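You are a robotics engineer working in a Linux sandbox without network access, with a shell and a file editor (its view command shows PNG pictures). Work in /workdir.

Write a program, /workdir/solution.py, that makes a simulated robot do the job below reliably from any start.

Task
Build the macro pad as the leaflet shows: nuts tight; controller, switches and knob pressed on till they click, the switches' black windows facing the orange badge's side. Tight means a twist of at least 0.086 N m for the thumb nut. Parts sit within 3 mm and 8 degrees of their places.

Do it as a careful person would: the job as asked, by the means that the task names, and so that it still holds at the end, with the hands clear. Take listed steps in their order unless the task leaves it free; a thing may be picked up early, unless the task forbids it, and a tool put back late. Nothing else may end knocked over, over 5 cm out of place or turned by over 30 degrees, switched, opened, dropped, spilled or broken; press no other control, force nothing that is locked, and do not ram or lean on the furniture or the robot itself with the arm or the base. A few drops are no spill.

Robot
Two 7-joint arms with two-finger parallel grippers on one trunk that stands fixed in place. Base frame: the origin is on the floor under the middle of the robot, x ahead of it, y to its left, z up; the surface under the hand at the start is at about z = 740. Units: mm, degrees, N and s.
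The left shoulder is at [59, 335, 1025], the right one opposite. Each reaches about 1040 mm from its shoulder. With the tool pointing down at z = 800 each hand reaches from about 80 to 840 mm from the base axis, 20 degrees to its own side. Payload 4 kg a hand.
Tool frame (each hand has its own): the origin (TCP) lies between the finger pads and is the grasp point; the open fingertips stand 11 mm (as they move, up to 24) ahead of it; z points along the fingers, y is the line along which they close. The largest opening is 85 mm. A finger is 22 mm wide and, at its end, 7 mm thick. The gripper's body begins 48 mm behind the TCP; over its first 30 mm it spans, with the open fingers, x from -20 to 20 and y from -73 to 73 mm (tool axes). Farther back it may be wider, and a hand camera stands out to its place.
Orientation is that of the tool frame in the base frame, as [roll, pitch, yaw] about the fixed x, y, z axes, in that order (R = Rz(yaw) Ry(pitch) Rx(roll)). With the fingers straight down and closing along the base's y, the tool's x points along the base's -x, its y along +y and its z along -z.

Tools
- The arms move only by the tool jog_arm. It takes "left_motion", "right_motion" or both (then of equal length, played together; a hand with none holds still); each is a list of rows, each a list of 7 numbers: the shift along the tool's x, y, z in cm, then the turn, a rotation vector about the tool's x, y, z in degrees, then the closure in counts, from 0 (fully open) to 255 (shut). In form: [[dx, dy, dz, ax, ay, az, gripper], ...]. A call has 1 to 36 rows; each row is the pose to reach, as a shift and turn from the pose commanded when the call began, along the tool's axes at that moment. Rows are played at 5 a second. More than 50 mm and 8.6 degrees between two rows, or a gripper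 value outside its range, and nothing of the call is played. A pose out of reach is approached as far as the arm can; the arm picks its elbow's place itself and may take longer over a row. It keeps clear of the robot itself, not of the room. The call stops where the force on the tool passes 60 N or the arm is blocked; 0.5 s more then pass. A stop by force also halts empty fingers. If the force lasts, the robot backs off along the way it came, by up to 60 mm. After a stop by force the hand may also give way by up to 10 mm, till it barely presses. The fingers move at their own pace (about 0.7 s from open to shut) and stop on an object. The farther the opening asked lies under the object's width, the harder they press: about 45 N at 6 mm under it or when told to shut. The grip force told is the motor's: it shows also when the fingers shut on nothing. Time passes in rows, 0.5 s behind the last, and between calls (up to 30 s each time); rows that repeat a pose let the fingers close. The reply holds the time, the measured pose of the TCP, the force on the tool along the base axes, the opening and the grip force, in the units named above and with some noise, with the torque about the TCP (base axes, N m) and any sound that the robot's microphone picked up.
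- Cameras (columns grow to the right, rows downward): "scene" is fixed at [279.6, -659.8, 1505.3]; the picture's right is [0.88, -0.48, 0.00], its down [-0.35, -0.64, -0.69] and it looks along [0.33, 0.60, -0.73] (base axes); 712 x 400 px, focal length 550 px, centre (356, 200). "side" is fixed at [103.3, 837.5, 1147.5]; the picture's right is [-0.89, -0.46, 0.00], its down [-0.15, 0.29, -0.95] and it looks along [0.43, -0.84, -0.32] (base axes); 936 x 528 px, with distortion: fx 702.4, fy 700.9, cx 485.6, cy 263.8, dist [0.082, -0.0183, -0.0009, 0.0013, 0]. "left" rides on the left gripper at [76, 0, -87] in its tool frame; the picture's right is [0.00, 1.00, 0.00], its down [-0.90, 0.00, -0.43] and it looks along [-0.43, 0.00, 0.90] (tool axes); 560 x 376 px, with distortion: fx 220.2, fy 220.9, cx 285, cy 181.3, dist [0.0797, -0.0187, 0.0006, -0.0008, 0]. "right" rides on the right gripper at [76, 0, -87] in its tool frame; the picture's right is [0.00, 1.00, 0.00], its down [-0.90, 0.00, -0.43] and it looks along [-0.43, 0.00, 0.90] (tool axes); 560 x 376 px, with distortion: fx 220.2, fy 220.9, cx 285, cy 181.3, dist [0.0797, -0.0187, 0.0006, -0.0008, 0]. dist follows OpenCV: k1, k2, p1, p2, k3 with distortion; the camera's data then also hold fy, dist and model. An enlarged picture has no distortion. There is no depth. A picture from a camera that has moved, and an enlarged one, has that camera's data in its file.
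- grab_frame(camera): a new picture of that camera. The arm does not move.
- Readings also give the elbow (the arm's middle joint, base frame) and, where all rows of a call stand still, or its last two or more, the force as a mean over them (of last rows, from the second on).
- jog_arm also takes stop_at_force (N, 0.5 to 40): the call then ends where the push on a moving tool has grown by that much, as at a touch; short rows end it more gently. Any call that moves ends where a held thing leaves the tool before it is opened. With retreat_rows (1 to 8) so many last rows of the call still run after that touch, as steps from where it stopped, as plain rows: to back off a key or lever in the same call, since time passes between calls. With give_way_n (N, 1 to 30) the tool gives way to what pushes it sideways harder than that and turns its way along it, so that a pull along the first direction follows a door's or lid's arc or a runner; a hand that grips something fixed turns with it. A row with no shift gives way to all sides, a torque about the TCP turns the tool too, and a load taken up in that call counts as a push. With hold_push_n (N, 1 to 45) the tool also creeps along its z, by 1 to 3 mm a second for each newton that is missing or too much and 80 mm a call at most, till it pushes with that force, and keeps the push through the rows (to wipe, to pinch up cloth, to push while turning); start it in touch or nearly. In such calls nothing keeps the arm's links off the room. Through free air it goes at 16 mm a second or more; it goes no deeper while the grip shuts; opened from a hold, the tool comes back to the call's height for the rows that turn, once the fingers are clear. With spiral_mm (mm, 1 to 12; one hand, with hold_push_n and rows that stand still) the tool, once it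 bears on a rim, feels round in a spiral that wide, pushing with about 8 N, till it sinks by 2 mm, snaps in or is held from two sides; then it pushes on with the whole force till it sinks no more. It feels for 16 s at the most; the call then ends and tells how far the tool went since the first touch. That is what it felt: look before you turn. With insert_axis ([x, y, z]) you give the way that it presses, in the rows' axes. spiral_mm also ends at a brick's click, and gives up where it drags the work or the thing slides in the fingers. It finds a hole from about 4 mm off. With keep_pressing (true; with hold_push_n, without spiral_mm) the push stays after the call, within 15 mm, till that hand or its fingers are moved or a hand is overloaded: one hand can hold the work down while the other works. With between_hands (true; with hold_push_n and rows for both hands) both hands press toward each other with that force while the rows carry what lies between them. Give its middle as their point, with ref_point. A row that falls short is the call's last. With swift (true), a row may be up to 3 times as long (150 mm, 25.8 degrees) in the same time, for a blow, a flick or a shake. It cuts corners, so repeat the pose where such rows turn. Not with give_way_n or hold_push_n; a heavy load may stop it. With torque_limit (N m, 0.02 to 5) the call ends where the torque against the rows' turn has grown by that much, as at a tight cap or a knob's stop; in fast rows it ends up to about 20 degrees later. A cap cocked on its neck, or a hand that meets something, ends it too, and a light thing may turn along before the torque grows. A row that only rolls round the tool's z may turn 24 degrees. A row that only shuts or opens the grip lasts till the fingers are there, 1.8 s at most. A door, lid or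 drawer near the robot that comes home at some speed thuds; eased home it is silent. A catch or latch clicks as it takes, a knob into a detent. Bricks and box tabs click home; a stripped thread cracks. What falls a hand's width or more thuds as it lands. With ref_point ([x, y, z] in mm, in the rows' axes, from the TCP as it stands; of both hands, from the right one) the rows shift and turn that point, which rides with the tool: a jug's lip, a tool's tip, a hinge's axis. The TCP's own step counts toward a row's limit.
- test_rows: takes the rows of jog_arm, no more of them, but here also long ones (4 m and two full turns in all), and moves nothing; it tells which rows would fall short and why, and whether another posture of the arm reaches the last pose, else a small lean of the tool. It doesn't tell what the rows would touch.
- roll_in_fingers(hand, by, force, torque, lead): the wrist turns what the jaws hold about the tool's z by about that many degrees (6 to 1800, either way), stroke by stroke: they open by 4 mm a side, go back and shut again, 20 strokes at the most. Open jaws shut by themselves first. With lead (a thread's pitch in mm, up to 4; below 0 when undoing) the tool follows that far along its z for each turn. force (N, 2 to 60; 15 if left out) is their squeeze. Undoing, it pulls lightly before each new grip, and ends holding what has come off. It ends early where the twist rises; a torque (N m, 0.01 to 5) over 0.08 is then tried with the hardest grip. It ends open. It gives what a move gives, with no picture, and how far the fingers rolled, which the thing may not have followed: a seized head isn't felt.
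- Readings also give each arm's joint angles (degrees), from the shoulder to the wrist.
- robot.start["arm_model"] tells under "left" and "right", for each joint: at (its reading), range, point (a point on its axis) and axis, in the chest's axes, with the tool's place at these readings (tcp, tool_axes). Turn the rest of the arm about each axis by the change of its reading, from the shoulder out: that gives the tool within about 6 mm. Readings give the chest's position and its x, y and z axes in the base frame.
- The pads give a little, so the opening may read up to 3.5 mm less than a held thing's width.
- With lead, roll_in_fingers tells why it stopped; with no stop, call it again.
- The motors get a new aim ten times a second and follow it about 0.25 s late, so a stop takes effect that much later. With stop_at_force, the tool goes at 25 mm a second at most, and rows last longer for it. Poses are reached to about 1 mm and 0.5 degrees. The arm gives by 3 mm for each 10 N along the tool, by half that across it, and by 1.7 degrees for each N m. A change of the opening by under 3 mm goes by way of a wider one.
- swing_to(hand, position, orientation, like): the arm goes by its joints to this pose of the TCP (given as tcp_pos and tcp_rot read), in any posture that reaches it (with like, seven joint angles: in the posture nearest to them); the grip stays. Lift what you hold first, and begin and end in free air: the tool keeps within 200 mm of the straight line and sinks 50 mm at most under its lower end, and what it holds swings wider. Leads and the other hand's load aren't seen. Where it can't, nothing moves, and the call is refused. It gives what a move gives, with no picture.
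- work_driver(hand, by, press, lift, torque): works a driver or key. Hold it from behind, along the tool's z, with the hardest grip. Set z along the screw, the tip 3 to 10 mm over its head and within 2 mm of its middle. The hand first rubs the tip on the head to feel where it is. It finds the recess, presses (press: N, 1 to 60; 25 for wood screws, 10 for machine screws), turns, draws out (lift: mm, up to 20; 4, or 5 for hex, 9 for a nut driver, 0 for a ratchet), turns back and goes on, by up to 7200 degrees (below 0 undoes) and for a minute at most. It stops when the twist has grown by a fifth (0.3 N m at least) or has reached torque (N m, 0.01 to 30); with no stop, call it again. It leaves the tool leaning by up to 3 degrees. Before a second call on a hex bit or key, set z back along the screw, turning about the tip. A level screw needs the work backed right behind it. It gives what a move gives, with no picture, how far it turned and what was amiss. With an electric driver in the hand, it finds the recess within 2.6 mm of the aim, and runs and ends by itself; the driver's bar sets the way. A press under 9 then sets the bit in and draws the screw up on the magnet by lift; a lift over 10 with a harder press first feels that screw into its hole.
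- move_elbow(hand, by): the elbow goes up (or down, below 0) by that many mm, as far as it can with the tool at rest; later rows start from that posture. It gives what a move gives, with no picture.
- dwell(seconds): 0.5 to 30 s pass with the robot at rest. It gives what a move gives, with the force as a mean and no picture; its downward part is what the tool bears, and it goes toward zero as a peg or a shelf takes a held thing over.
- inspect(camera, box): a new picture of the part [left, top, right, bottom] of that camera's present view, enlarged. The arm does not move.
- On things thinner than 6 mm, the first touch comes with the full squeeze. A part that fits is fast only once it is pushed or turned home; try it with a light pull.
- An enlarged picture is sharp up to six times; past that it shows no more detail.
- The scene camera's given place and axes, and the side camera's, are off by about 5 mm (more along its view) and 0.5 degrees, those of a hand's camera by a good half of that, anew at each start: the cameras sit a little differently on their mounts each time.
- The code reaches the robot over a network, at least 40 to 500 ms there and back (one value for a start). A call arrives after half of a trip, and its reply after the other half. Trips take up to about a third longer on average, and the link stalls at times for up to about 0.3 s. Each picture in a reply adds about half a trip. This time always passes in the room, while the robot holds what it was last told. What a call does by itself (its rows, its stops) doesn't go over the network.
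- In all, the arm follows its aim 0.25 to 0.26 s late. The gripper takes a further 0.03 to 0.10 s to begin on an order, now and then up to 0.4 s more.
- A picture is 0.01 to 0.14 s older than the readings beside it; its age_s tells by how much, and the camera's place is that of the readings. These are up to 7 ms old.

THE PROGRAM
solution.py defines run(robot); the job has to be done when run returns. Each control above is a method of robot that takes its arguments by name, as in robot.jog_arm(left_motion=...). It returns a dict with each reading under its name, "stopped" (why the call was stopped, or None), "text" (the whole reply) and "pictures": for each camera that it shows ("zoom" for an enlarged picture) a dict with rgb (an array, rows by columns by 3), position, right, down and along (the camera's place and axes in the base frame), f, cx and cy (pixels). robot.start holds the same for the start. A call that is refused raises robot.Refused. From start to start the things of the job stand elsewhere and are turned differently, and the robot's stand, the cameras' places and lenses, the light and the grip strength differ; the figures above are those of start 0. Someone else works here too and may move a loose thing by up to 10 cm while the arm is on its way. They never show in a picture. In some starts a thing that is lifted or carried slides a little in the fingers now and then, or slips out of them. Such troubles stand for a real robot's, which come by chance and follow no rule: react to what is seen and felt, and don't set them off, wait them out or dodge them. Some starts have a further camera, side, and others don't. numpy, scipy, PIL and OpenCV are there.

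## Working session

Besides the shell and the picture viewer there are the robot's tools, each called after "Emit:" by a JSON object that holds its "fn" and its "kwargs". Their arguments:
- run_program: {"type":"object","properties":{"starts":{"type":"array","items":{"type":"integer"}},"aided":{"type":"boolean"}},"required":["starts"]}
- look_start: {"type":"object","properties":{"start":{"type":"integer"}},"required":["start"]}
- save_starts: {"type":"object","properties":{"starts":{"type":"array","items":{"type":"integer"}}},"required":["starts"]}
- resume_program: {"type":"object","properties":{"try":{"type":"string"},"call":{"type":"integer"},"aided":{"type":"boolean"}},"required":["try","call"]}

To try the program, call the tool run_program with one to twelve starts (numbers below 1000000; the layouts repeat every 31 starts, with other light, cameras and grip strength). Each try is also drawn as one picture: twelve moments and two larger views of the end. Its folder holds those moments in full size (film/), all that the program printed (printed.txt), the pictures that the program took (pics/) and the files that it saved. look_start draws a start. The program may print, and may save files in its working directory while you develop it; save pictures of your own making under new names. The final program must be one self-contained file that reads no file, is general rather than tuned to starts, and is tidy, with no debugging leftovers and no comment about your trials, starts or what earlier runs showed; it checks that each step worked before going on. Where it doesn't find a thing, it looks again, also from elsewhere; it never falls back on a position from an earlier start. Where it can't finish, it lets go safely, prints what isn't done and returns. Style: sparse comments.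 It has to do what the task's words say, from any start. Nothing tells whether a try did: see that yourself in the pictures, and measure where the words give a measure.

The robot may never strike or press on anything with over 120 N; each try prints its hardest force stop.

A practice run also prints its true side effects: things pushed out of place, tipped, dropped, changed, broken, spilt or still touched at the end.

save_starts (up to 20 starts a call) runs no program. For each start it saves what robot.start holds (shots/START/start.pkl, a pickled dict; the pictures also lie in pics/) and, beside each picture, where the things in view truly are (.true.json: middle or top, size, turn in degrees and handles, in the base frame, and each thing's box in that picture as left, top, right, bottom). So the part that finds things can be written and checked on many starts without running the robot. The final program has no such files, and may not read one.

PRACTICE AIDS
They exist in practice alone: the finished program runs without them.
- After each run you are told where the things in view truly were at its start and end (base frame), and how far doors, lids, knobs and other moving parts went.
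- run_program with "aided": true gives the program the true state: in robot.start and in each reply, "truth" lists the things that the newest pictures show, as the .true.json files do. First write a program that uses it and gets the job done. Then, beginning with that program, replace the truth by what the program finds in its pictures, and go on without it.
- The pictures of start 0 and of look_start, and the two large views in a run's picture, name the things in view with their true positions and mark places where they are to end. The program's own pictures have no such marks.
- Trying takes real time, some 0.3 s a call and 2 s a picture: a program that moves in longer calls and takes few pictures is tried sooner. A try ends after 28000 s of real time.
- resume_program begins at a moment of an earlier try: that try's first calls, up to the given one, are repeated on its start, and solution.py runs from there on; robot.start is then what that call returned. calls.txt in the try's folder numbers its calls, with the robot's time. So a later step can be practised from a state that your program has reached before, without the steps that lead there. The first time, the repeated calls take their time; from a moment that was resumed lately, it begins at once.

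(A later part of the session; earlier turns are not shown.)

```bash
cd /workdir && cat src/g_job.py
```

```text
# ---------------------------------------------------------------- the stack of plates

class Stacker(Hands):
    def __init__(self, robot):
        super().__init__(robot)
        self.stack, self.mounted = [], []
        self.loose, self.berths = {}, []

    def blockers(self, plate):
        """The mounted parts, for the top plate at this pose."""
        return [(plate.raised(-PLATES[-1].seat) @ slot.pose, slot.shape.solids) for slot in self.mounted]

    def due(self):
        """The plate that goes on next."""
        return next((sheet for sheet in [BASE] + PLATES if sheet not in self.stack), None)

    def locate(self, sheet):
        """Where the chart shows a plate that is not yet on the stack."""
        if sheet not in self.loose:
            others = [self.locate(plate) for plate in PLATES] if sheet is BASE else [] if sheet is self.due() else [self.pad]
            self.loose[sheet] = self.chart.find_sheet(sheet, [pose for pose in others if pose])
        return self.loose[sheet]

    def view_along(self, arm, sheet, pose, places=(-52, 52), zoom=2.6):
        points = pose([(x, 0, sheet.thick) for x in places])
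        way = 1 if norm(points[0] - arm.aim.p) < norm(points[-1] - arm.aim.p) else -1
        return [self.peek(arm, point, zoom) for point in points[::way]]

    def measure(self, arm, sheet, guess):
        """The pose of a plate from a rough guess, and the pictures that showed it."""
        if guess is None:
            raise Setback(f"the {sheet.name} is not in sight")
        views = self.view_along(arm, sheet, guess)
        level = guess.level().at_height(self.table)
        lying = [guess] + [level.raised(z) for z in (0, 7, 13, 24)]
        leaning = [level.raised(12) @ Pose((0, 0, 0), turn(tilt)) for tilt in ((0, 9, 0), (0, -9, 0), (18, 0, 0), (-18, 0, 0))]
        rounds = [(lying, 0), (leaning, 0), (lying, 10), (lying, -10)] + [(lying[:3], shift) for shift in (20, -20, 38, -38)]
        doubt = (9, 9, 5, 6, 6, 9)
        if sheet is BASE:
            rounds, doubt = [([level], shift) for shift in (0, 10, -10)], (9, 9, 0.3, 0.2, 0.2, 9)
        found = []
        for starts, shift in rounds:
            starts = [start @ Pose(EX * shift) for start in starts]
            pose = best_fit(refine(sheet, q, views, (6, 4, 2.5, 1.5, 0.8, 0.5), (q, doubt)) for q in starts)[0]
            found += [refine(sheet, q, views, (1.5, 0.8, 0.5), (q, doubt), self.blockers(q)) for q in (pose, flipped(pose))]
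            pose, score = best_fit(found)
            if score > 0.82:
                break
        note(sheet.name, pose, "scores", [round(fit[1], 2) for fit in found], "from guess", pose.p - guess.p)
        if score < 0.6 and not sheet.inverted(pose, views):
            raise Setback(f"the {sheet.name} is not where it was seen")
        return pose, views

    def manages(self, arm, grips):
        return any(self.allows(arm, grip.tool, grip.width + SPARE_OPENING) for grip in grips)

    def slide_sheet(self, arm, pose):
        """Swings a thin plate over the table, loose between the fingertips, to where a leaning hand can take it."""
        gap = beyond(pose, self.chart.grid)
        things = self.chart.grid[(self.chart.room <= 0) & (gap > 6) & (gap < 200)]
        pose, opening, options = pose.level().at_height(self.table), 2 * HALF_WIDTH + SPARE_OPENING, []
        for (x, pivot), by, way in product(((66, -47), (-66, 47), (10, -130), (-10, 130)), range(-84, 85, 8), (0, 180)):
            arc = [pose @ Pose(EX * pivot, rz(spin)) @ Pose(EX * -pivot) for spin in np.linspace(0, by, 31)]
            tools = [at @ Pose((x, 0, tip_ahead(opening)), tool_down(way)) for at in arc]
            onward = (corner_grips(arc[-1] @ Pose((0, 0, 0), rz(off)), self.table, [0]) for off in (-8, 8))
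            if all(self.allows(arm, tool) for tool in tools[::5]) and all(self.manages(arm, grips) for grips in onward):
                swept = np.min([beyond(at, things) for at in arc[5::5]], 0) < 6
                misses = sum(norm(tool.p - tools[0].p) < 25 for tool in self.missed)
                options.append((swept.sum() + abs(by) / 5 + 100 * misses, tools))
        if options:
            tools = min(options, key=lambda option: option[0])[1]
            note("slide", pose, tools[-1] @ tools[0].inv() @ pose, min(option[0] for option in options), pose.inv()(tools[0].p))
            self.travel(arm, tools[0].raised(25), opening, rest=1)
            if arm.feel(tools[0].raised(-5), 3.5, 4.5) and arm.pose.p[2] < tools[0].p[2] + 1:
                arm.play(tools[:1] * 4 + tools, hold_push_n=4)
                arm.resync()
            self.missed.append(tools[0])
            self.let_go(arm)

    def take_sheet(self, arm, sheet, pose, views, onward=lambda grip: math.inf):
        if pose.p[2] < self.table + 3 and not self.manages(arm, sheet_grips(sheet, pose, self.table)):
            self.slide_sheet(arm, pose)
            raise Setback(f"the {sheet.name} lay where the fingers could not get at it")
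        clutter = Clutter(views, pose(sheet.corners), self.table, 115)
        for other, at in self.loose.items():
            if at and other is not sheet:
                clutter.add_plate(at, other.thick)
        floor = self.table
        if self.pad:
            top = self.stack[-1].seat + self.stack[-1].thick
            clutter.add_pad(self.pad, top)
            floor += top * bool(np.abs(self.pad.inv()(pose(box(60, 0, (0,))))[:, 1]).max() < 6 and pose.p[2] > floor + top - 2)
        grip = self.choose(arm, [(0, sheet_grips(sheet, pose, floor))], clutter, onward)
        self.take(arm, sheet, pose, grip)
        self.loose.pop(sheet, None)
        racked = pose.tilt < 2.5 and abs(pose.p[2] - self.table - RACK) < 2
        if racked and all(norm(pose.p - berth.p) > 30 for berth in self.berths):
            self.berths.append(pose.level().at_height(self.table + RACK))
        return grip

    def put_sheet_aside(self, arm):
        """Lays the held plate where one lay on the rack, or else on bare table."""
        sheet, now = arm.load, arm.pose @ arm.held
        near = vec(470, 0, 0) if sheet is BASE else self.pad.p + EY * 120 * arm.side
        arms = self.arms if sheet is BASE else {arm, self.handiest(self.pad.p)}
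        places = []
        for by in range(-90, 91, 15):
            R = rz(now.yaw + by)
            spot, cost = self.bare_spot(near, 52 if sheet is BASE else 46, arms, span=R[:, 0] * 72)
            places.append((cost + abs(by), Pose(spot, R)))
        others = [self.locate(plate) for plate in PLATES if plate not in self.stack and plate is not sheet]
        for berth in self.berths if sheet is not BASE else ():
            if all(beyond(other, berth(box(80, 20, (0,)))).min() > 10 for other in others if other):
                places += [(abs(wrap(at.yaw - now.yaw)) / 3 + norm(at.p - arm.shoulder) / 2 - 600, at)
                           for at in (berth, flipped(berth))]
        options = []
        for cost, at in places:
            awkward = sum(not arm.reaches(at @ Pose(EZ * 20, tool_down(way))) for way in (0, 180))
            cost += (0, 60, 900)[awkward] + 2000 * (sheet is BASE and not self.well_placed(at))
            options.append((cost, at @ arm.held.inv()))
        tool = self.cheapest(arm, options, arm.opening)
        if tool is None:
            raise Setback(f"there is no room for the {sheet.name}")
        self.set_down(arm, tool, 45)
        self.loose[sheet] = tool @ arm.held
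        self.chart.occupy(self.loose[sheet])

    def cover_of(self, arm, sheet, pose):
        """Another plate that lies over this one, with its pose and pictures."""
        points = pose(level_grid((0, 0), sheet.thick / 2, 4, 47, 15).reshape(-1, 3))
        for other in PLATES:
            guess = None if other is sheet or other in self.stack else self.locate(other)
            if guess and beyond(guess, points).min() < 5:
                try:
                    at, views = self.measure(arm, other, guess)
                except Setback:
                    continue
                self.loose[other] = at
                shared = points[beyond(at, points) < 1.5]
                if len(shared) and at.inv()(shared)[:, 2].mean() < other.thick / 2:
                    return other, at, views
        return None

    def uncover(self, sheet):
        """Measures a loose plate, after moving aside any that lies over it."""
        for _ in PLATES:
            guess = self.locate(sheet)
            flat = guess and sheet.thick < 2 and guess.p[2] < self.table + 3
            arm = guess and self.handiest(guess.p, self.pad.p, *(berth.p for berth in self.berths[:1] if flat))
            pose, views = self.measure(arm, sheet, guess)
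            self.loose[sheet] = pose
            cover = self.cover_of(arm, sheet, pose)
            if not cover:
                return arm, pose, views
            self.take_sheet(arm, *cover)
            self.put_sheet_aside(arm)
        raise Setback(f"the {sheet.name} stays covered")

    def well_placed(self, base):
        ends = base([(-70, 0, 0), (70, 0, 0)])
        near = all(norm((end - arm.shoulder)[:2]) < 706 for end in ends for arm in self.arms) and ends[:, 0].min() > 315
        points = base([(x, y, 0) for x, y in STUDS + [(0, 0)]])
        return near and all(self.works_at(self.handiest(point), point) for point in points)

    def place_base(self):
        """Finds the base, and brings it to the middle if the hands could not work on it."""
        for _ in range(3):
            arm = self.handiest(self.locate(BASE).p) if self.locate(BASE) else None
            pose, views = self.measure(arm, BASE, self.locate(BASE))
            if self.well_placed(pose):
                self.follow_pad(views, pose)
                self.stack.append(BASE)
                del self.loose[BASE]
                return
            self.take_sheet(arm, BASE, pose, views)
            self.put_sheet_aside(arm)
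        raise Setback("the base is still out of reach")

    def follow_pad(self, views, pose):
        """Takes the pad's pose from that of its top plate and from the studs' tips."""
        pad = pose.level().at_height(self.table)
        if not self.mounted:
            pad = refine(Flat(STUD_TIPS), pad, views, (0.9, 0.6), (pad, (0.4, 0.4, 0.05, 0.02, 0.02, 0.3)))[0].level()
        self.pad = pad.at_height(self.table)

    def find_pad(self):
        """Measures the pad anew, and returns pictures of all of it."""
        top = self.stack[-1]
        for again in (False, True):
            arm, guess = self.handiest(self.pad.p), self.pad.raised(top.seat)
            views = self.view_along(arm, top, guess, (-68, 0, 68), 2.3)
            prior = guess, (3, 3, 0.2, 0.1, 0.1, 2)
            pose, score = refine(top, guess, views, (3, 2, 1.2, 0.7, 0.5), prior, self.blockers(guess))
            note("pad", guess.inv() @ pose, score)
            if score > 0.55 or again:
                self.follow_pad(views, pose)
                return views
            cover = self.due() and self.locate(self.due())
            if cover and norm((cover.p - self.pad.p)[:2]) < 70:
                return views
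            found = self.chart.find_sheet(top) or guess
            self.pad = self.measure(self.handiest(found.p), top, found)[0].level().at_height(self.table)

    def beside_pad(self, arm, tool):
        options = [self.over(tool).moved(self.pad.R[:, 1] * y) for y in (-78, 78)]
        options = [(self.effort(arm, q) - min(self.chart.room[self.chart.cell(q.p)], 40) / 20, q) for q in options]
        return self.cheapest(arm, options, arm.opening)

    @staticmethod
    def refit_held_plate(arm):
        """Corrects the held plate's pose by a picture; returns the picture, or None if it did not show the plate."""
        sheet, guess, camera = arm.load, arm.pose @ arm.held, View(arm.lens, arm)
        tips = {end: guess(EX * 92 * end) for end in (1, -1)}
        end = min(tips, key=lambda end: norm(tips[end] - camera.pos) + 1000 * (camera.margin(camera.project(tips[end])) < 8))
        view = arm.look(guess(EX * 62 * end), 1.4)
        fits = []
        for x, pitch in ((0, 0), (0, 6), (0, -6), (5, 0), (-5, 0), (0, 14), (0, -14)):
            start = guess @ Pose((x, 0, 0), turn([0, pitch, 0]))
            fits.append(refine(sheet, start, [view], (3, 2, 1.2, 0.7, 0.5), (start, (4, 1, 2, 1, 4, 1.5))))
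            if fits[-1][1] > 0.9:
                break
        pose, score = best_fit(fits)
        note("held", guess.inv() @ pose, score, len(fits), "view", view.n)
        if score < 0.6:
            return None
        arm.held = arm.pose.inv() @ pose
        return view

    def check_held_plate(self, arm):
        """Tells whether the held plate's pose is known, and makes sure that the pad is still beside it."""
        view = self.refit_held_plate(arm)
        if view is None:
            return False
        top, below = self.stack[-1], self.pad.raised(self.stack[-1].seat)
        plate = [(arm.pose @ arm.held, arm.load.solids)]
        seen, clear = refine(top, below, [view], (3, 1.5, 0.8), (below, (3, 3, 0.2, 0.1, 0.1, 2)), plate)
        note("pad", below.inv() @ seen, clear)
        if clear < 0.4 or norm(seen.p - below.p) > 3:
            raise Setback("the pad is not where it was")
        return True

    def lower_plate(self, arm, sheet):
        """Brings the held plate onto the studs and tells whether it went on."""
        for _ in range(3):
            seat = self.pad.raised(sheet.seat)
            stage = self.beside_pad(arm, seat @ arm.held.inv())
            if stage is None:
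                return False
            self.travel(arm, stage, rest=2)
            if not self.check_held_plate(arm):
                return False
            tool = seat @ arm.held.inv()
            if not self.allows(arm, tool, arm.opening):
                return False
            hover = tool.raised(STUD_TOP + 3 - sheet.seat)
            self.travel(arm, hover.raised(8))
            arm.move(hover, step=4)
            self.align(arm, hover)
            arm.feel(tool.raised(2.5), 4, 2.5)
            note("lowered", seat.inv() @ arm.pose @ arm.held)
            if (arm.pose @ arm.held).p[2] - self.table < STUD_TOP - 3:
                self.let_go(arm)
                return True
            arm.move(hover.raised(6), step=5)
        raise Setback(f"the {sheet.name} did not go onto the studs")

    @staticmethod
    def align(arm, goal):
        """Nudges the tool until the holes at both ends of its plate are over the studs."""
        for _ in range(5):
            off, spin = (goal.p - arm.pose.p) * vec(1, 1, 0), rotvec(goal.R @ arm.pose.R.T)
            if norm(off) + abs(spin[2]) * 1.43 <= 0.55:
                return
            arm.play([Pose(arm.aim.p + 0.7 * off, turn(0.7 * spin) @ arm.aim.R)] * 2)

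    def press_at(self, arm, point, force):
        """Presses down with shut fingers; returns how far above the point they stopped."""
        tool = self.cheapest(arm, [(self.effort(arm, q), q) for way in (90, -90)
< truncated lines 281-531 >
...self.pad.inv()(pad.p), score)
        elif covered([view], pad, slot):
            raise Setback(f"something lies in the place for the {slot.name}")
        return pad @ slot.pose

    def mount(self, arm, slot):
        """Makes the held part fast in its slot. Returns False if it has to be gripped anew first."""
        hold = slot.shape.hold
        for _ in range(3):
            stage = self.stage(arm, self.mounting_turn(arm, slot, arm.held), (self.pad @ slot.pose).p)
            if stage is None:
                return False
            self.travel(arm, stage, rest=2)
            if not self.check_held(arm):
                return False
            target = self.find_slot(arm, slot)
            R = self.mounting_turn(arm, slot, arm.held)
            tool = Pose(target.p - R @ arm.held.p, R)
            self.travel(arm, tool.raised(hold.hover + 7))
            for _ in range(2):
                arm.move(tool.raised(hold.hover), step=3.5)
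                arm.settle(tool)
                if (self.screw_on if slot.shape is NUT else self.press_on)(arm, slot, tool):
                    return True
                arm.move(arm.aim.raised(3), step=3)
        raise Setback(f"the {slot.name} did not go into its place")

    def press_on(self, arm, slot, tool):
        hold, clicks = slot.shape.hold, self.link.clicks
        for force in (8, 16, 28):
            arm.feel(tool.raised(-8), force, 2)
            note("pressed", force, tool.inv()(arm.pose.p) * vec(1, 1, -1), arm.force)
            height = arm.pose.p[2] - tool.p[2]
            if self.link.clicks > clicks or height > hold.rim:
                break
        if self.link.clicks == clicks and height > 2.5:
            return False
        facing = [done for done in self.mounted if abs(done.pose.p[0] - slot.pose.p[0]) < 1 and done.shape is not NUT]
        for other in facing:
            arm.play([arm.aim.moved(0.9 * unit(self.pad.R @ (slot.pose.p - other.pose.p)))])
        self.let_go(arm, 3.2)
        for loose in [slot] + facing:
            if self.link.clicks <= clicks and not self.press_home(arm, loose) and loose is slot:
                raise Setback(f"the {slot.name} did not click home")
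        return True

    def press_home(self, arm, slot):
        """Presses on a part in its slot with the fingertips and tells whether it is home."""
        hold, clicks = slot.shape.hold, self.link.clicks
        height = self.press_at(arm, (self.pad @ slot.pose)((0, hold.tips[1] / 2, hold.top)), 25)
        note("pressed with the fingertips", float(height), self.link.clicks - clicks)
        return self.link.clicks > clicks or abs(height) < 1

    def screw_on(self, arm, slot, tool):
        for force in (3, 8):
            met = arm.feel(tool.raised(0.5), force, 1.5)
            note("nut at", force, met, tool.inv()(arm.pose.p) * vec(1, 1, -1))
            if met and arm.pose.p[2] - tool.p[2] < NUT.hold.rim:
                self.tighten(arm, slot)
                return True
        return False

    def tighten(self, arm, slot):
        """Spins the nut down in quick strokes, tightens it slowly with the hardest grip, and feels where its top is.

        The open fingers turn back above the nut, clear of its neighbour and of the knob's shaft. They close as low
        as the controller's sockets let them."""
        arm.load, tight, stalls = None, False, 0
        middle = arm.aim.at_height(self.table + DECK + (5.5 if slot.pose.p[0] < 0 else 4.4) + tip_ahead(0))
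        arm.set_grip(0)
        firm, apart = max(NUT.hold.width - 260 / max(arm.read("grip_force"), 10), 0), NUT.hold.width + 6.5
        for _ in range(14):
            high = arm.aim.p[2] - middle.p[2]
            stroke = [(roll, high, firm) for roll in (*range(0, 145, 24), 144)] + [(144, high, apart)]
            stroke += [(roll, 12.5, apart) for roll in (*range(144, -145, -24), -144)] + [(-144, 0, apart)] * 3
            stroke += [(roll, 0, firm) for roll in range(-144, 1, 24)]
            poses = [Pose(middle.p + EZ * lift, middle.R @ rz(roll)) for roll, lift, _ in stroke]
            reply = arm.play(poses, [opening for _, _, opening in stroke], torque_limit=0.06)
            note("stroke", arm.pose.p, arm.force, arm.opening, arm.read("grip_force"), round(rotvec(middle.R.T @ arm.pose.R)[2]), reply["stopped"])
            stalls = stalls + 1 if reply["twisted"] and 0 < rotvec(middle.R.T @ arm.pose.R)[2] < 75 else 0
            if arm.opening < NUT.hold.width - 2:
                break
            if reply["stopped"] or reply["short"]:
                if not self.regrip_nut(arm, middle, apart):
                    break
                reply = arm.play([middle @ Pose((0, 0, 0), rz(roll)) for roll in range(2, 61, 2)], torque_limit=NUT_TWIST)
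                note("tightened", arm.read("grip_force"), arm.pose.p, arm.force, arm.opening, round(rotvec(middle.R.T @ arm.pose.R)[2]), reply["stopped"])
                tight = arm.opening > NUT.hold.width - 2 and (reply["twisted"] or stalls > 3)
                if tight:
                    arm.play([arm.aim @ Pose((0, 0, 0), rz(roll)) for roll in (2, 4, 6, 8, 10, 12, 12)])
                    note("twist", arm.read("ft_torque")[2], extra(self.link.last))
                if tight or not self.regrip_nut(arm, middle, apart):
                    break
        arm.set_grip(apart)
        arm.move(arm.aim.raised(25))
        height = self.press_at(arm, (self.pad @ slot.pose)((0, 0, NUT.hold.top)), 3)
        note("nut top", float(height))
        if not tight or abs(height) > 1.2:
            raise Setback(f"the {slot.name} did not come tight")

    @staticmethod
    def regrip_nut(arm, tool, apart):
        """Lets go of the nut, turns back above it and tells whether the hardest grip got it again."""
        arm.set_grip(apart)
        arm.move(arm.aim.raised(12.5), tool.raised(12.5))
        if arm.feel(tool, 6, 4.2):
            note("regrip met", tool.inv()(arm.pose.p), arm.force)
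            return False
        arm.set_grip(0)
        return arm.opening > NUT.hold.width - 2

    def finish_in_place(self, arm, slot, pose):
        """Tells whether a part that already sits in its slot could be made fast there."""
        shape, off = slot.shape, (self.pad @ slot.pose).inv() @ pose
        if norm(off.p[:2]) > 2 or off.tilt > 10 or off.p[2] > shape.hold.hover + 1.5 or (abs(off.yaw) > 8 and not shape.round):
            return False
        if shape is not NUT:
            return self.press_home(arm, slot)
        tool = Pose(pose(NUT.hold.tips) + EZ * tip_ahead(0), self.mounting_turn(arm, slot, None))
        self.travel(arm, tool.raised(20), NUT.hold.width + 6)
        if arm.feel(tool, 3.5):
            return False
        self.tighten(arm, slot)
        return True

    @staticmethod
    def awkwardness(arm, shape, pose):
        """What it costs that the arm lacks good ways to take a part that lies so."""
        if pose.tilt > 50:
            ways = [Pose(pose.p + EZ * 20, tool_down(bearing(pose.R[:, 2]) + way, lean)) for way, lean in ((180, 32), (0, -45))]
            return 20 * (not arm.reaches(ways[0])) + 3 * (not arm.reaches(ways[1]))
        return 0 if shape.round else 3 * sum(not arm.reaches(grip.tool) for grip in final_grips(shape, pose.level(), 0))

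    def put_part_aside(self, arm, arms):
        """Sets the held part down on bare table, as upright as the wrist can."""
        shape, held = arm.load, arm.held
        avoid = [(s.point, 48) for s in self.chart.sightings] + [(self.pad((x, 0, 0)), 100) for x in (-60, 0, 60)]
        costs, options, tool = release_costs(shape, held), [], None
        for near in [(arm.aim.p + self.pad.p) / 2] + [vec(x, y * arm.side, 0) for x, y in ((580, 60), (520, 220), (480, -60))]:
            spot, crowd = self.bare_spot(near, 45, arms, avoid)
            for yaw, (lean, cost) in product(range(0, 360, 15), zip(LEANS, costs)):
                R = tool_down(yaw, lean)
                way = Pose(spot - R @ held(shape.middle), R)
                way = way.raised(self.table - (way @ held)(shape.corners)[:, 2].min())
                options.append((self.effort(arm, way) + self.awkwardness(arm, shape, way @ held) + cost + crowd / 100, way))
            tool = self.cheapest(arm, options, arm.opening + SPARE_OPENING)
            if any(way is tool and cost < costs.min() + 16 for cost, way in options):
                break
        if tool is None:
            raise Setback(f"there is no room for the {shape.name}")
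        self.set_down(arm, tool, 16)
        self.chart.sightings.append(Sighting(vec(*(tool @ held)(shape.middle)[:2], self.table + 10), {shape: 2.0}, 0, 35))

    def fit_part(self, slot):
        self.wanted = shape = slot.shape
        for _ in range(7):
            arm, pose, above = self.find_part(slot)
            if self.finish_in_place(arm, slot, pose):
                self.mounted.append(slot)
                return
            clutter = Clutter([above], pose(shape.corners), self.table, 45)
            clutter.add_pad(self.pad, DECK)
            floor = max(pose(shape.corners)[:, 2].min(), self.table + DECK * bool(beyond(self.pad, pose(shape.middle)) < 0))
            place = (self.pad @ slot.pose).p

            def onward(grip):
                held = grip.tool.inv() @ pose
                R = self.mounting_turn(arm, slot, held)
                tool = Pose(place - R @ held.p, R)
                possible = arm.reaches(tool, 3) and arm.reaches(self.over(tool)) and self.stage(arm, R, place)
                return self.effort(arm, tool, grip.tool) if possible else math.inf

            kinds = (0, final_grips), (25, moving_grips), (90, rough_grips)
            grip = self.choose(arm, [(least, kind(shape, pose, floor)) for least, kind in kinds], clutter, onward)
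            self.take(arm, shape, pose, grip)
            if grip.final and self.mount(arm, slot):
                self.mounted.append(slot)
                return
            self.put_part_aside(arm, {arm, self.handiest(place)})
        raise Setback(f"the {slot.name} did not go into its place")

    def take_stock(self):
        """Surveys the table and the pad afresh."""
        self.survey()
        self.loose = {}
        if self.pad is None:
            return
        views = self.find_pad()
        self.chart.sightings = [s for s in self.chart.sightings if beyond(self.pad, s.point) > 7 and abs(s.point[1]) < WORKPLACE]
        if self.wanted:
            self.chart_strays(views)
            for seen in self.chart.sightings:
                seen.odds[self.wanted] = max(seen.odds.get(self.wanted, 0), 0.04)

    def chart_strays(self, views):
        """Enters whatever lies on the pad or close beside it, as it may be the wanted part."""
        filled = [self.pad @ slot.pose for slot in SLOTS if slot not in self.mounted and covered(views, self.pad, slot)]
        strays = sorted((stray for view in views for stray in spot_strays(view, self.pad, self.mounted)), key=lambda s: -s[0])
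        close = [Sighting(point, {self.wanted: area / 60}, 0, 0) for area, point in strays if beyond(self.pad, point) < 4]
        close += [Sighting(place.p + EZ * 5, {self.wanted: 2.0}, 0, 0) for place in filled]
        close.sort(key=lambda seen: -seen.odds[self.wanted])
        close += [seen for view in views for seen in spot_things(view, self.table) if 4 < beyond(self.pad, seen.point) < 20]
        close = [seen for k, seen in enumerate(close) if all(norm((seen.point - other.point)[:2]) > 11 for other in close[:k])]
        for seen in close:
            note("stray", self.pad.inv()(seen.point), {shape.name: round(odds, 2) for shape, odds in seen.odds.items()})
            self.chart.forget(seen.point)
        self.chart.sightings += close

    def check_work(self):
        """Looks the pad over and presses on any part that looks wrong, or on all if clicks are missing."""
        views = self.find_pad()
        wrong = [self.pad.inv()(point) for view in views for _, point in spot_strays(view, self.pad, self.mounted)]
        note("check", wrong, "clicks", self.link.clicks)
        snapped = [slot for slot in SLOTS if slot.shape is not NUT]
        for slot in snapped:
            if slot not in self.mounted:
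                self.fit_part(slot)
            elif self.link.clicks < len(snapped) or any(norm((point - slot.pose.p)[:2]) < 8 for point in wrong):
                if not self.press_home(self.handiest(self.pad.p), slot):
                    self.mounted.remove(slot)
                    self.wanted = slot.shape
                    raise Setback(f"the {slot.name} is not home")

    def free_hands(self):
        """Puts down whatever is held: in a good place if it can, or else where the hand is."""
        for arm in self.arms:
            arm.resync()
            if arm.load and arm.holds():
                try:
                    self.put_part_aside(arm, [arm]) if arm.load in SHAPES else self.put_sheet_aside(arm)
                except Setback:
                    if arm.holds():
                        arm.feel(arm.aim.at_height(self.table), 2.5, 4.5)
                        self.let_go(arm)
            arm.load = None

    def steps(self):
        yield "survey of the table", self.survey
        for arm in self.arms:
            yield f"calibration of the {arm.name} camera", partial(self.calibrate, arm)
        yield BASE.name, self.place_base
        for sheet in PLATES:
            yield sheet.name, partial(self.lay_plate, sheet)
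        yield "squaring of the stack", self.square_stack
        yield "survey of the small parts", self.take_stock
        for slot in SLOTS:
            yield slot.name, partial(self.fit_part, slot)
        yield "final check", self.check_work

    def persist(self, name, step):
        for attempt in range(12):
            try:
                if attempt:
                    self.free_hands()
                    self.take_stock()
                step()
                return True
            except Exception as trouble:
                print(f"{name}: {trouble}")
                note("TROUBLE", trouble_text(trouble))
        return False

    def build(self):
        """Does the steps in their order and returns the names of those that are not done."""
        steps = list(self.steps())
        for k, (name, step) in enumerate(steps):
            note("STEP", k, name, checkpoint(self, k))
            if not self.persist(name, step):
                return [name for name, _ in steps[k:]]
        return []

    def finish(self):
        for action in (self.free_hands, *(partial(self.park, arm) for arm in self.arms)):
            for _ in range(3):
                try:
                    action()
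                    break
                except Setback as trouble:
                    print(f"While clearing the hands: {trouble}")


def run(robot):
    builder = Builder(robot)
    left = builder.build()
    builder.finish()
    print("Not done: " + ", ".join(left) if left else "The macro pad is built.")
```

```bash
cd /workdir && sed -n 278,535p src/g_job.py
```

```text
    def press_at(self, arm, point, force):
        """Presses down with shut fingers; returns how far above the point they stopped."""
        tool = self.cheapest(arm, [(self.effort(arm, q), q) for way in (90, -90)
                                   for q in [Pose(point + EZ * tip_ahead(0), tool_down(self.pad.yaw + way))]], 0)
        if tool is None:
            raise Setback("the place to press is out of reach")
        self.travel(arm, tool.raised(22), grip=0)
        arm.move(tool.raised(8), step=5)
        arm.feel(tool.raised(-10), force, 2.5)
        height = arm.pose.p[2] - tool.p[2]
        arm.move(Pose(arm.aim.p, tool.R).at_height(tool.p[2] + 20))
        return height

    def seat_plate(self, arm, sheet):
        """Tells whether the plate lies flat on the stack, if need be after a light press on its high end."""
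        seat = self.pad.raised(sheet.seat)
        for _ in range(3):
            views = self.view_along(arm, sheet, seat)
            starts = [seat @ Pose((0, 0, z), turn([0, pitch, 0])) for z, pitch in ((0, 0), (4, 0), (4, 3), (4, -3))]
            pose, score = best_fit(refine(sheet, q, views, (2, 1.2, 0.7, 0.5), (q, (2, 2, 3, 3, 3, 2))) for q in starts)
            ends = np.array([(-80, 0, sheet.thick), (80, 0, sheet.thick)])
            off = pose(ends) - seat(ends)
            note("laid", seat.inv() @ pose, score, "ends", off[:, 2])
            if score < 0.6 or np.abs(off[:, :2]).max() > 2.5 or off[:, 2].min() < -2.5:
                break
            if off[:, 2].max() < 1.6:
                self.stack.append(sheet)
                self.loose.pop(sheet, None)
                self.follow_pad(views, pose)
                return True
            self.press_at(arm, pose(ends)[off[:, 2].argmax()], 6)
        return False

    def meeting(self, giver, taker):
        """The pose at which an upturned plate can change hands on edge, and each hand's way there."""
        def approach(tool):
            back = tool @ Pose(EZ * -130)
            return [Pose(back.p, tool_down(split_tool(tool.R)[0])), back, tool]

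        gripped = giver.held.inv()(EZ * tip_ahead(giver.opening))[0]
        free = vec(gripped - math.copysign(max(abs(gripped), 50), gripped), 0, tip_ahead(2 * HALF_WIDTH) - 6)
        for slope, heading, x, spin, way in product((0, 35, -35), (0, 15, -15, 30, -30), (490, 560, 420), (0, 180), (0, 180)):
            upturned = Pose((x, 0, self.table + 180), rz(heading) @ turn([-90 * giver.side, 0, 0]) @ rz(spin + slope))
            pose = upturned @ Pose(EZ * giver.load.thick, turn([180, 0, 0]))
            ways = {giver: approach(upturned @ giver.held.inv()), taker: approach(pose @ Pose(free, tool_down(way)))}
            if all(self.allows(arm, tool) for arm in ways for tool in ways[arm]):
                return pose, ways
        raise Setback(f"the hands cannot meet to turn the {giver.load.name} over")

    def turn_over(self, giver, sheet):
        """Passes the held plate to the other hand, which takes it by its top side and lays it down."""
        taker = next(arm for arm in self.arms if arm is not giver)
        self.travel(giver, self.over(giver.aim), rest=2)
        self.refit_held_plate(giver)
        giver.load = sheet
        pose, ways = self.meeting(giver, taker)
        self.travel(giver, ways[giver][0])
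        giver.move(*ways[giver][1:])
        self.out.add(taker)
        taker.move(*ways[taker][:2], ways[taker][2] @ Pose(EZ * -20), grip=85)
        if not taker.feel(ways[taker][2], 4, 4):
            taker.set_grip(2 * HALF_WIDTH - 10, 4)
        note("met", taker.opening, taker.read("grip_force"), taker.force, giver.opening, ways[taker][2].inv() @ taker.pose)
        if taker.holds():
            giver.load, taker.load, taker.held = None, sheet, taker.pose.inv() @ pose
        empty, laden = (giver, taker) if taker.load else (taker, giver)
        empty.set_grip(min(empty.opening + SPARE_OPENING, 85), 3)
        for arm in (empty, laden):
            arm.move(*ways[arm][1::-1])
        self.put_sheet_aside(laden)

    def lay_plate(self, sheet):
        for _ in range(5):
            arm, pose, views = self.uncover(sheet)
            if sheet.inverted(pose, views):
                del self.loose[sheet]
                self.take_sheet(arm, sheet.underside, pose, views)
                self.turn_over(arm, sheet)
                continue
            if norm((pose.p - self.pad.p)[:2]) < 3 and abs(wrap(pose.yaw - self.pad.yaw)) < 3 and self.seat_plate(arm, sheet):
                return

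            def onward(grip):
                tool = self.pad.raised(sheet.seat) @ pose.inv() @ grip.tool
                possible = self.allows(arm, tool, grip.width) and self.beside_pad(arm, tool)
                return self.effort(arm, tool, grip.tool) if possible else math.inf

            if not (self.take_sheet(arm, sheet, pose, views, onward).final and self.lower_plate(arm, sheet)):
                self.put_sheet_aside(arm)
            elif self.seat_plate(arm, sheet):
                return
            else:
                break
        raise Setback(f"the {sheet.name} does not lie flat on the stack")

    def board_offset(self):
        """How far the circuit board lies off under the outermost cut-outs of the switch plate."""
        views = self.find_pad()
        top = self.pad.raised(PLATES[-1].seat)
        top = refine(PLATES[-1], top, views, (1.5, 0.8, 0.5), (top, (2, 2, 0.1, 0.1, 0.1, 1)))[0].level().at_height(self.table)
        starts = [top @ Pose((x, y, 0)) for x, y in product((0, -0.9, 0.9), repeat=2)]
        board = best_fit(refine(BOARD_MARKS, q, views, (0.8, 0.5), (q, (1, 1, 0.05, 0.02, 0.02, 0.5))) for q in starts)[0]
        note("board", top.inv() @ board, "studs", top.inv() @ self.pad)
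        ends = np.array([(-45, 0, 0), (45, 0, 0)])
        return (top.inv() @ board)(ends) - ends

    def reach_beside(self, places, tips, opening):
        """Lowers the fingers at the first of these places round the pad that is free; returns the arm, or None."""
        for place in places:
            point = self.pad(place) + EZ * (tips + tip_ahead(opening))
            arm = self.handiest(point)
            ways = [Pose(point, tool_down(self.pad.yaw + way)) for way in (0, 180)]
            tool = self.cheapest(arm, [(self.effort(arm, way), way) for way in ways], opening)
            if tool:
                self.travel(arm, tool.at_height(tool.p[2] - tips + 30), opening, rest=1)
                if not arm.feel(tool, 3.5, 4):
                    return arm
                arm.move(arm.aim.raised(20))
        return None

    def push_plates(self, ends):
        """Pushes the plates lengthwise until they all bear on the studs."""
        arm = self.reach_beside([(end * (HALF_LENGTH + 16), 0, 0) for end in ends], 11.5, 0)
        if arm:
            start = arm.aim
            way = self.pad.R[:, 0] * np.sign((self.pad.p - start.p) @ self.pad.R[:, 0])
            arm.feel(start.moved(way * 8), 3, 1)
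            note("pushed", self.pad.inv()(arm.pose.p), arm.force)
            arm.move(start, start.raised(20))

    def pinch_plates(self, end):
        """Brings the long edges of the plates flush with the base's near one end."""
        arm = self.reach_beside([(end * x, 0, 0) for x in (55, 30, 75)], 4, 2 * HALF_WIDTH + SPARE_OPENING)
        if arm:
            arm.set_grip(2 * HALF_WIDTH - 4, 3)
            note("pinched", arm.opening, arm.read("grip_force"), arm.force)
            self.let_go(arm)

    def square_stack(self):
        """Lines the circuit board up with the switch plate, without which no switch would stay in."""
        off = self.board_offset()
        for first in (1, -1, 1):
            if np.abs(off).max() < 0.35:
                return
            for end, across in zip((-1, 1), off[:, 1]):
                if abs(across) > 0.2:
                    self.pinch_plates(end)
            if abs(off[0, 0]) > 0.2:
                self.push_plates((first, -first))
            off = self.board_offset()
        if np.abs(off).max() > 0.8:
            raise Setback("the circuit board lies off under the switch plate")


# ---------------------------------------------------------------- the small parts

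class Builder(Stacker):
    def __init__(self, robot):
        super().__init__(robot)
        self.doubted, self.wanted = [], None

    def examine(self, arm, sighting, wanted, visits):
        """Looks closely at a sighting: the merit, shape and pose of what lies there, and the picture from above."""
        point, odds = sighting.point, sighting.odds
        above = self.peek(arm, point, 3.2, turned=90 * bool(visits))
        things = spot_things(above, point[2] - 10)
        seen = min(things, key=lambda s: norm(s.point - point) - 8 * s.odds.get(wanted, 0), default=None)
        if seen and norm(seen.point - point) < sighting.leeway:
            point, odds = seen.point, seen.odds
        aslant = self.peek(arm, point, 3.6, unlike=above)
        for view in (above, aslant) if beyond(self.pad, point) < 30 else ():
            view.cache["built"] = compare_with_built(view, self.pad, self.mounted)[1].astype(np.uint8)
        rivals = sorted((shape for shape in odds if shape is not wanted and odds[shape] > 0.2), key=lambda shape: -odds[shape])
        ranked = identify([wanted] + rivals[:2], point, [above, aslant], self.table)
        note("examined", point, [(round(m, 2), s.name) for m, s, _ in ranked], ranked[0][2], "views", above.n)
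        score, shape, pose = max(ranked, key=lambda rank: rank[0] + 0.03 * (rank[1] is wanted))
        if pose.tilt < (5 if shape is CONTROLLER else 9):
            pose = Pose(pose(shape.middle) - pose.level().R @ shape.middle, pose.level().R)
        gap, sight = pose(shape.corners)[:, 2].min() - self.table, pose.p - above.pos
        return score, shape, pose.moved(-gap * sight / sight[2]) if gap < 1.5 else pose, above

    def find_part(self, slot):
        wanted, place = slot.shape, (self.pad @ slot.pose).p

        def visits_to(sighting):
            return sum(norm(point - sighting.point) < 15 for point in self.doubted)

        def promise(sighting):
            tries = visits_to(sighting) + sum(norm(tool.p - sighting.point) < 35 for tool in self.missed)
            return sighting.odds[wanted] * (1 - norm(sighting.point - place) / 3000) * 0.85 ** tries

        while True:
            sighting = max((s for s in self.chart.sightings if s.odds.get(wanted, 0) > 0.035), key=promise, default=None)
            if sighting is None:
                raise Setback(f"no {wanted.name} is in sight")
            arm, visits = self.handiest(sighting.point, place), visits_to(sighting)
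            self.doubted.append(sighting.point)
            odds, sighting.odds[wanted] = sighting.odds[wanted], 0
            score, shape, pose, above = self.examine(arm, sighting, wanted, visits)
            if any(norm((self.pad @ done.pose).p - pose.p) < 3 for done in self.mounted):
                sighting.odds = {}
            elif score < max(0.78 - 0.06 * visits, 0.62):
                sighting.odds[wanted] = min(odds, 1) * 0.5 * ramp(score, 0.45, 0.8) * (shape is wanted)
            elif shape is wanted:
                self.doubted.pop()
                self.chart.sightings.remove(sighting)
                return arm, pose, above
            else:
                sighting.odds = {shape: 1.0}

    def mounting_turn(self, arm, slot, held):
        """The tool's orientation in which the held part goes into its slot."""
        target = self.pad @ slot.pose
        if slot.shape is NUT:
            return tool_down(bearing(target.p - arm.shoulder) + arm.side * 150)
        if slot.shape is KNOB:
            ways = [Pose(target.p + EZ * 30, tool_down(target.yaw + way)) for way in (0, 180)]
            return min(ways, key=lambda tool: abs(arm.twist(tool) - 140)).R
        return target.R @ held.R.T.round()

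    def stage(self, arm, R, point):
        """A pose from which the camera sees the point from above and the held part against bare table."""
        options = []
        for x, y in product((76, 56, 36, 10, -15), (0, 20, -20, 38, -38, 56, -56)):
            pose = self.over(Pose(point - R @ vec(x, y, 0), R))
            behind = pose((-40, 0, 88))
            crowd = max(18 - beyond(self.pad, behind), 0) + max(16 - self.chart.room[self.chart.cell(behind)], 0) / 10
            options.append((math.hypot(76 - x, y) / 25 + crowd + norm(pose.p - arm.aim.p) / 80, pose))
        return self.cheapest(arm, options, 20)

    @staticmethod
    def check_held(arm):
        """Corrects the held part's pose by a picture, and tells whether it still sits as it was taken."""
        shape, guess = arm.load, arm.pose @ arm.held
        view = arm.look(guess(shape.middle), 4.5)
        prior = guess, (1.5, 1.5, 0.3, 3, 3, 0.1 if shape.round else 2)
        pose, score = refine(shape, guess, [view], (2.5, 1.5, 1.0, 0.6, 0.4), prior)
        held = arm.pose.inv() @ pose
        shift, tilt = held(shape.hold.tips) - arm.held(shape.hold.tips), angle(held.R[:, 2], -EZ)
        note("held", shift, "tilt", tilt, "score", score, "agree", agreement(shape, pose, view), "view", view.n)
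        arm.held = held
        return arm.holds() and norm(shift) < 1.6 and tilt < 7 and score > 0.3

    def find_slot(self, arm, slot):
        view = arm.look((self.pad @ slot.pose).p, 2.8)
        top = self.pad.raised(PLATES[-1].seat)
        pose, score = refine(PLATES[-1], top, [view], (2.5, 1.5, 0.8, 0.5), (top, (2, 2, 0.1, 0.1, 0.1, 1)), self.blockers(top))
        note("slot", slot.name, top.inv() @ pose, score, "view", view.n)
        if score < 0.3:
            raise Setback("the pad is not where it was")
        self.pad = pad = pose.level().at_height(self.table)
        if slot.marks:
            pad, score = refine(slot.marks, pad, [view], (0.8, 0.5), (pad, (0.4, 0.4, 0.05, 0.02, 0.02, 0.02)))
            note("marks", self.pad.inv()(pad.p), score)
        elif covered([view], pad, slot):
            raise Setback(f"something lies in the place for the {slot.name}")
        return pad @ slot.pose
```

```bash
cd /workdir && sed -n 180,335p runs/041_start14/printed.txt | cut -c1-220
```

```text
[513 676s] lowered <[-0.05  0.07  2.82] tilt 0.2 yaw -0.0>
[519 682s] laid <[-0.23 -0.03 -0.38] tilt 0.2 yaw -0.0> 0.95 ends [-0.49 -0.27]
[523 687s] switch plate <[659.49 405.49 751.8 ] tilt 0.3 yaw -70.6> scores [0.92, 0.76] from guess [-0.45 -0.4   0.03]
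[523 687s] grip left moving cost 30.0 31.71 lean 0.25 at [ 0.   0.  -3.3] crowd 0.0
[526 694s] took False 0.3 opening 55.7 force 36.2 off [ 0.21 -0.97 -0.99]
[529 704s] set down 2.81 lean 0.15 opening 55.7
[531 707s] TEST FLAT <[584.   70.  739.9] tilt 0.0 yaw 15.0>
[535 711s] switch plate <[583.25  70.44 739.61] tilt 0.2 yaw 15.1> scores [0.96, 0.71] from guess [-0.75  0.44 -0.29]
[535 711s] slide <[583.25  70.44 739.9 ] tilt 0.0 yaw 15.1> <[576.33  85.22 739.9 ] tilt 0.0 yaw 35.1> 8.0 [66.   -0.   17.82]
[541 731s] TEST TROUBLE the switch plate lay where the fingers could not get at it
[568 758s] pad <[-0.35 -0.3  -0.02] tilt 0.0 yaw 0.3> 0.93
[568 758s] switch plate chart (0.68, 0.94, <[578.82  79.87 739.85] tilt 0.1 yaw 32.8>)
[572 763s] switch plate <[578.8   80.07 739.57] tilt 0.1 yaw 32.6> scores [0.96, 0.74] from guess [-0.02  0.2  -0.28]
[572 763s] grip left moving cost 52.0 52.36 lean 40.0 at [0. 0. 0.] crowd 0.0
[575 770s] took True -1.34 opening 56.0 force 7.6 off [-0.22 -0.94 -0.4 ]
[578 779s] set down -0.53 lean 39.9 opening 56.0
[607 808s] pad <[-0.4  -0.09 -0.03] tilt 0.0 yaw 0.1> 0.93
[607 808s] switch plate chart (0.68, 0.88, <[580.52 376.99 751.7 ] tilt 1.2 yaw 109.9>)
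[611 813s] switch plate <[580.43 376.86 751.91] tilt 0.3 yaw 110.0> scores [0.91, 0.74] from guess [-0.08 -0.13  0.21]
[611 813s] grip left moving cost 30.0 32.77 lean 0.3 at [ 0.   0.  -3.3] crowd 0.0
[614 820s] took False -0.21 opening 56.1 force 37.0 off [-0.08 -0.29  0.11]
[617 831s] set down 3.71 lean 0.16 opening 56.1
[619 833s] TEST FLAT <[584.   70.  739.9] tilt 0.0 yaw 15.0>
[623 838s] switch plate <[584.87  69.71 739.8 ] tilt 0.1 yaw 15.1> scores [0.96, 0.74] from guess [ 0.87 -0.29 -0.1 ]
[623 838s] slide <[584.87  69.71 739.9 ] tilt 0.0 yaw 15.1> <[591.8   54.93 739.9 ] tilt 0.0 yaw 35.1> 51.0 [-66.     0.    17.82]
[628 853s] TEST TROUBLE the switch plate lay where the fingers could not get at it
[655 882s] pad <[-0.13 -0.16 -0.01] tilt 0.0 yaw 0.0> 0.93
[655 882s] switch plate chart (0.68, 0.91, <[591.43  59.48 739.89] tilt 0.0 yaw 34.2>)
[659 887s] switch plate <[591.29  59.63 739.76] tilt 0.2 yaw 34.1> scores [0.96, 0.76] from guess [-0.14  0.15 -0.13]
[659 887s] grip left moving cost 52.0 52.43 lean 39.88 at [0. 0. 0.] crowd 0.0
[662 895s] took True -1.25 opening 56.2 force 7.7 off [-0.34  0.22 -0.61]
[665 903s] set down -0.23 lean 40.02 opening 56.2
[694 934s] pad <[-0.25 -0.19 -0.02] tilt 0.0 yaw 0.3> 0.93
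[694 934s] STEP 7 switch plate call 519
[694 934s] switch plate chart (0.69, 0.89, <[579.83 377.62 751.92] tilt 1.2 yaw 109.7>)
[698 939s] switch plate <[580.01 377.52 751.78] tilt 0.2 yaw 109.8> scores [0.91, 0.73] from guess [ 0.18 -0.1  -0.14]
[698 939s] side 20 0.0
[698 939s] side 20 1.0
[698 939s] grip left final cost 0.0 6.09 lean 0.22 at [ 0.   0.  -3.3] crowd 0.01
[702 947s] took False -0.08 opening 56.3 force 36.5 off [-0.15  0.01  0.18]
[705 952s] TEST FALL switch plate <[  0.   -18.8   71.68] tilt 0.0 yaw 0.0>
switch plate: test drop
[705 952s] TROUBLE test drop
[732 982s] pad <[-0.01  0.28 -0.02] tilt 0.0 yaw -0.0> 0.94
[732 982s] switch plate chart (0.67, 0.87, <[394.68 218.46 740.1 ] tilt 0.2 yaw -174.0>)
[736 987s] switch plate <[394.9  218.77 739.67] tilt 0.1 yaw -174.0> scores [0.92, 0.71] from guess [ 0.22  0.32 -0.43]
[736 987s] side 20 1.0
[736 987s] side 20 0.0
[736 987s] slide <[394.9  218.77 739.9 ] tilt 0.0 yaw -174.0> <[387.12 240.14 739.9 ] tilt 0.0 yaw -146.0> 728.6 [-66.     0.    17.82]
switch plate: the switch plate lay where the fingers could not get at it
[742 1007s] TROUBLE the switch plate lay where the fingers could not get at it
[770 1039s] pad <[ 0.    0.45 -0.03] tilt 0.0 yaw -0.1> 0.91
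[770 1039s] switch plate chart (0.69, 0.91, <[385.43 238.49 740.25] tilt 0.1 yaw -149.5>)
[774 1044s] switch plate <[385.43 238.65 739.55] tilt 0.1 yaw -149.4> scores [0.93, 0.74] from guess [ 0.01  0.16 -0.7 ]
[774 1044s] side 20 1.0
[774 1044s] side 20 0.0
[774 1044s] grip left moving cost 52.0 52.31 lean 40.07 at [0. 0. 0.] crowd 0.0
[777 1051s] took True -1.63 opening 55.9 force 8.2 off [-0.11 -0.65 -0.44]
[780 1053s] held <[0.14 0.62 1.  ] tilt 0.8 yaw -0.1> 0.92 1 view 314
[787 1077s] met 56.0 36.1 [-0.17  0.1   0.1 ] 55.9 <[ 1.2  -0.64 -0.31] tilt 0.0 yaw 0.4>
[794 1098s] set down 5.89 lean 0.0 opening 56.0
[802 1113s] switch plate <[410.62 -84.91 739.83] tilt 0.0 yaw -65.4> scores [0.95, 0.8] from guess [ 0.62  1.09 -0.07]
[802 1113s] side 20 0.0
[802 1113s] side 20 1.0
[802 1113s] slide <[410.62 -84.91 739.9 ] tilt 0.0 yaw -65.4> <[381.76 -88.26 739.9 ] tilt 0.0 yaw -101.4> 172.2 [66.    0.   17.82]
switch plate: the switch plate lay where the fingers could not get at it
[807 1129s] TROUBLE the switch plate lay where the fingers could not get at it
[834 1157s] pad <[0.11 0.13 0.01] tilt 0.0 yaw 0.0> 0.94
[834 1157s] switch plate chart (0.65, 0.93, <[385.31 -88.15 740.51] tilt 1.5 yaw -98.4>)
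[838 1162s] switch plate <[385.77 -88.06 739.68] tilt 0.2 yaw -98.5> scores [0.92, 0.74] from guess [ 0.46  0.09 -0.83]
[838 1162s] side 20 0.0
[838 1162s] side 20 1.0
[838 1162s] grip left moving cost 65.0 67.5 lean 38.04 at [-9.  0.  0.] crowd 0.0
[841 1170s] took True -1.47 opening 56.2 force 6.6 off [ 0.95 -0.62 -1.03]
[844 1177s] set down -0.31 lean 37.96 opening 56.3
[850 1184s] switch plate <[421.1  320.38 751.73] tilt 7.7 yaw -70.9> scores [0.92, 0.69] from guess [ 1.57 -0.02 -0.17]
[850 1184s] side 20 0.0
[850 1184s] side 20 1.0
[850 1184s] grip left final cost 0.94 4.05 lean 7.71 at [-12.    0.   -3.3] crowd 0.0
[853 1189s] took True 1.35 opening 46.7 force 2.6 off [ 0.46 -0.02 -6.05]
switch plate: the fingers did not get the switch plate
[855 1192s] TROUBLE the fingers did not get the switch plate
[882 1219s] pad <[-0.13  0.37 -0.05] tilt 0.0 yaw 0.0> 0.93
[882 1219s] switch plate chart (0.7, 0.9, <[424.52 320.57 752.29] tilt 7.5 yaw -69.5>)
[886 1223s] switch plate <[424.84 320.8  751.35] tilt 7.3 yaw -69.9> scores [0.92, 0.74] from guess [ 0.32  0.23 -0.94]
[886 1223s] side 20 0.0
[886 1223s] side 20 1.0
[886 1223s] grip left final cost 2.34 7.93 lean 7.29 at [30.   0.  -3.3] crowd 0.0
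[889 1230s] took False -0.28 opening 55.9 force 37.7 off [ 0.41 -0.52  0.03]
[892 1237s] TEST FALL switch plate <[  0.   -35.55  71.53] tilt 0.0 yaw -0.0>
switch plate: test drop
[892 1237s] TROUBLE test drop
[919 1262s] pad <[-0.12  0.27 -0.03] tilt 0.0 yaw 0.0> 0.72
[919 1262s] switch plate chart (0.6, 0.87, <[389.84 193.97 751.52] tilt 23.3 yaw -176.2>)
[923 1266s] switch plate <[389.81 193.95 751.17] tilt 24.5 yaw -176.0> scores [0.94, 0.68] from guess [-0.02 -0.02 -0.35]
[923 1266s] side 20 0.0
[923 1266s] side 20 1.0
[923 1266s] grip left moving cost 36.38 38.75 lean 24.52 at [-81.85   5.    -3.5 ] crowd 0.01
[926 1273s] took False -0.62 opening 20.3 force 35.4 off [-0.54  0.32  0.33]
[929 1281s] set down -4.86 lean 0.08 opening 20.3
[935 1287s] switch plate <[419.13 320.86 751.64] tilt 0.1 yaw 109.7> scores [0.92, 0.75] from guess [-0.4   0.46 -0.26]
[935 1287s] side 20 0.0
[935 1287s] side 20 1.0
[935 1287s] grip left final cost 2.34 8.62 lean 0.1 at [-30.    0.   -3.3] crowd 0.01
[938 1294s] took False -0.39 opening 55.6 force 38.5 off [0.02 0.38 0.09]
[941 1300s] TEST FALL switch plate <[ 51.65 -60.61  71.59] tilt 0.0 yaw 23.9>
switch plate: test drop
[941 1300s] TROUBLE test drop
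[969 1329s] pad <[ 0.25  0.37 -0.05] tilt 0.0 yaw 0.0> 0.9
[969 1329s] switch plate chart (0.67, 0.94, <[351.21 213.27 739.97] tilt 0.2 yaw -170.1>)
[973 1334s] switch plate <[351.18 213.56 739.67] tilt 0.0 yaw -170.1> scores [0.97, 0.72] from guess [-0.04  0.29 -0.3 ]
[973 1334s] side 20 0.0
[973 1334s] side 20 1.0
switch plate: the switch plate lay where the fingers could not get at it
[973 1334s] TROUBLE the switch plate lay where the fingers could not get at it
[1000 1360s] pad <[-0.29  0.26 -0.03] tilt 0.0 yaw -0.1> 0.92
[1000 1360s] switch plate chart (0.63, 0.96, <[351.31 213.47 740.03] tilt 0.1 yaw -170.1>)
[1004 1365s] switch plate <[351.27 213.47 739.57] tilt 0.2 yaw -170.1> scores [0.97, 0.73] from guess [-0.04  0.   -0.46]
[1004 1365s] side 20 0.0
[1004 1365s] side 20 1.0
switch plate: the switch plate lay where the fingers could not get at it
[1004 1365s] TROUBLE the switch plate lay where the fingers could not get at it
[1031 1391s] pad <[-0.02  0.43 -0.03] tilt 0.0 yaw 0.0> 0.93
[1031 1391s] switch plate chart (0.63, 0.95, <[351.15 213.27 739.96] tilt 0.0 yaw -170.2>)
[1035 1396s] switch plate <[351.12 213.51 739.67] tilt 0.1 yaw -170.1> scores [0.96, 0.72] from guess [-0.03  0.24 -0.3 ]
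[1035 1396s] side 20 0.0
[1035 1396s] side 20 1.0
switch plate: the switch plate lay where the fingers could not get at it
[1035 1396s] TROUBLE the switch plate lay where the fingers could not get at it
[1062 1424s] pad <[-0.02  0.38 -0.05] tilt 0.0 yaw -0.1> 0.92
[1062 1424s] switch plate chart (0.66, 0.94, <[351.27 213.37 739.33] tilt 0.1 yaw -170.2>)
[1066 1428s] switch plate <[351.26 213.59 739.85] tilt 0.1 yaw -170.1> scores [0.97, 0.73] from guess [-0.01  0.22  0.52]
[1066 1428s] side 20 0.0
[1066 1428s] side 20 1.0
switch plate: the switch plate lay where the fingers could not get at it
[1066 1428s] TROUBLE the switch plate lay where the fingers could not get at it
[1093 1457s] pad <[-0.13  0.33 -0.05] tilt 0.0 yaw -0.0> 0.93
[1093 1457s] switch plate chart (0.55, 0.6, <[369.93 216.61 739.59] tilt 0.2 yaw 9.9>)
[1097 1462s] switch plate <[351.09 213.75 739.61] tilt 0.1 yaw -170.2> scores [0.58, 0.56, 0.58, 0.56, 0.38, 0.36, 0.45, 0.48, 0.48, 0.49, 0.77, 0.97] from guess [-18.83  -2.86   0.03]
[1097 1462s] side 20 0.0
[1097 1462s] side 20 1.0
switch plate: the switch plate lay where the fingers could not get at it
[1097 1462s] TROUBLE the switch plate lay where the fingers could not get at it
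[1124 1488s] pad <[-0.11  0.33 -0.  ] tilt 0.0 yaw -0.1> 0.93
[1124 1488s] switch plate chart (0.65, 0.95, <[351.32 213.44 739.48] tilt 0.2 yaw -170.1>)
[1128 1492s] switch plate <[351.12 213.39 739.69] tilt 0.1 yaw -170.1> scores [0.97, 0.73] from guess [-0.2  -0.05  0.21]
[1128 1492s] side 20 0.0
[1128 1492s] side 20 1.0
switch plate: the switch plate lay where the fingers could not get at it
[1128 1492s] TROUBLE the switch plate lay where the fingers could not get at it
LEFT ['switch plate', 'squaring of the stack', 'survey of the small parts', 'thumb nut 1', 'thumb nut 2', 'thumb nut 3', 'thumb nut 4', 'controller', 'green switch 1', 'green switch 2', 'yellow switch 1', 'yellow switch 
[1130 1496s] END
                                                                                                                                                                                                                            
```

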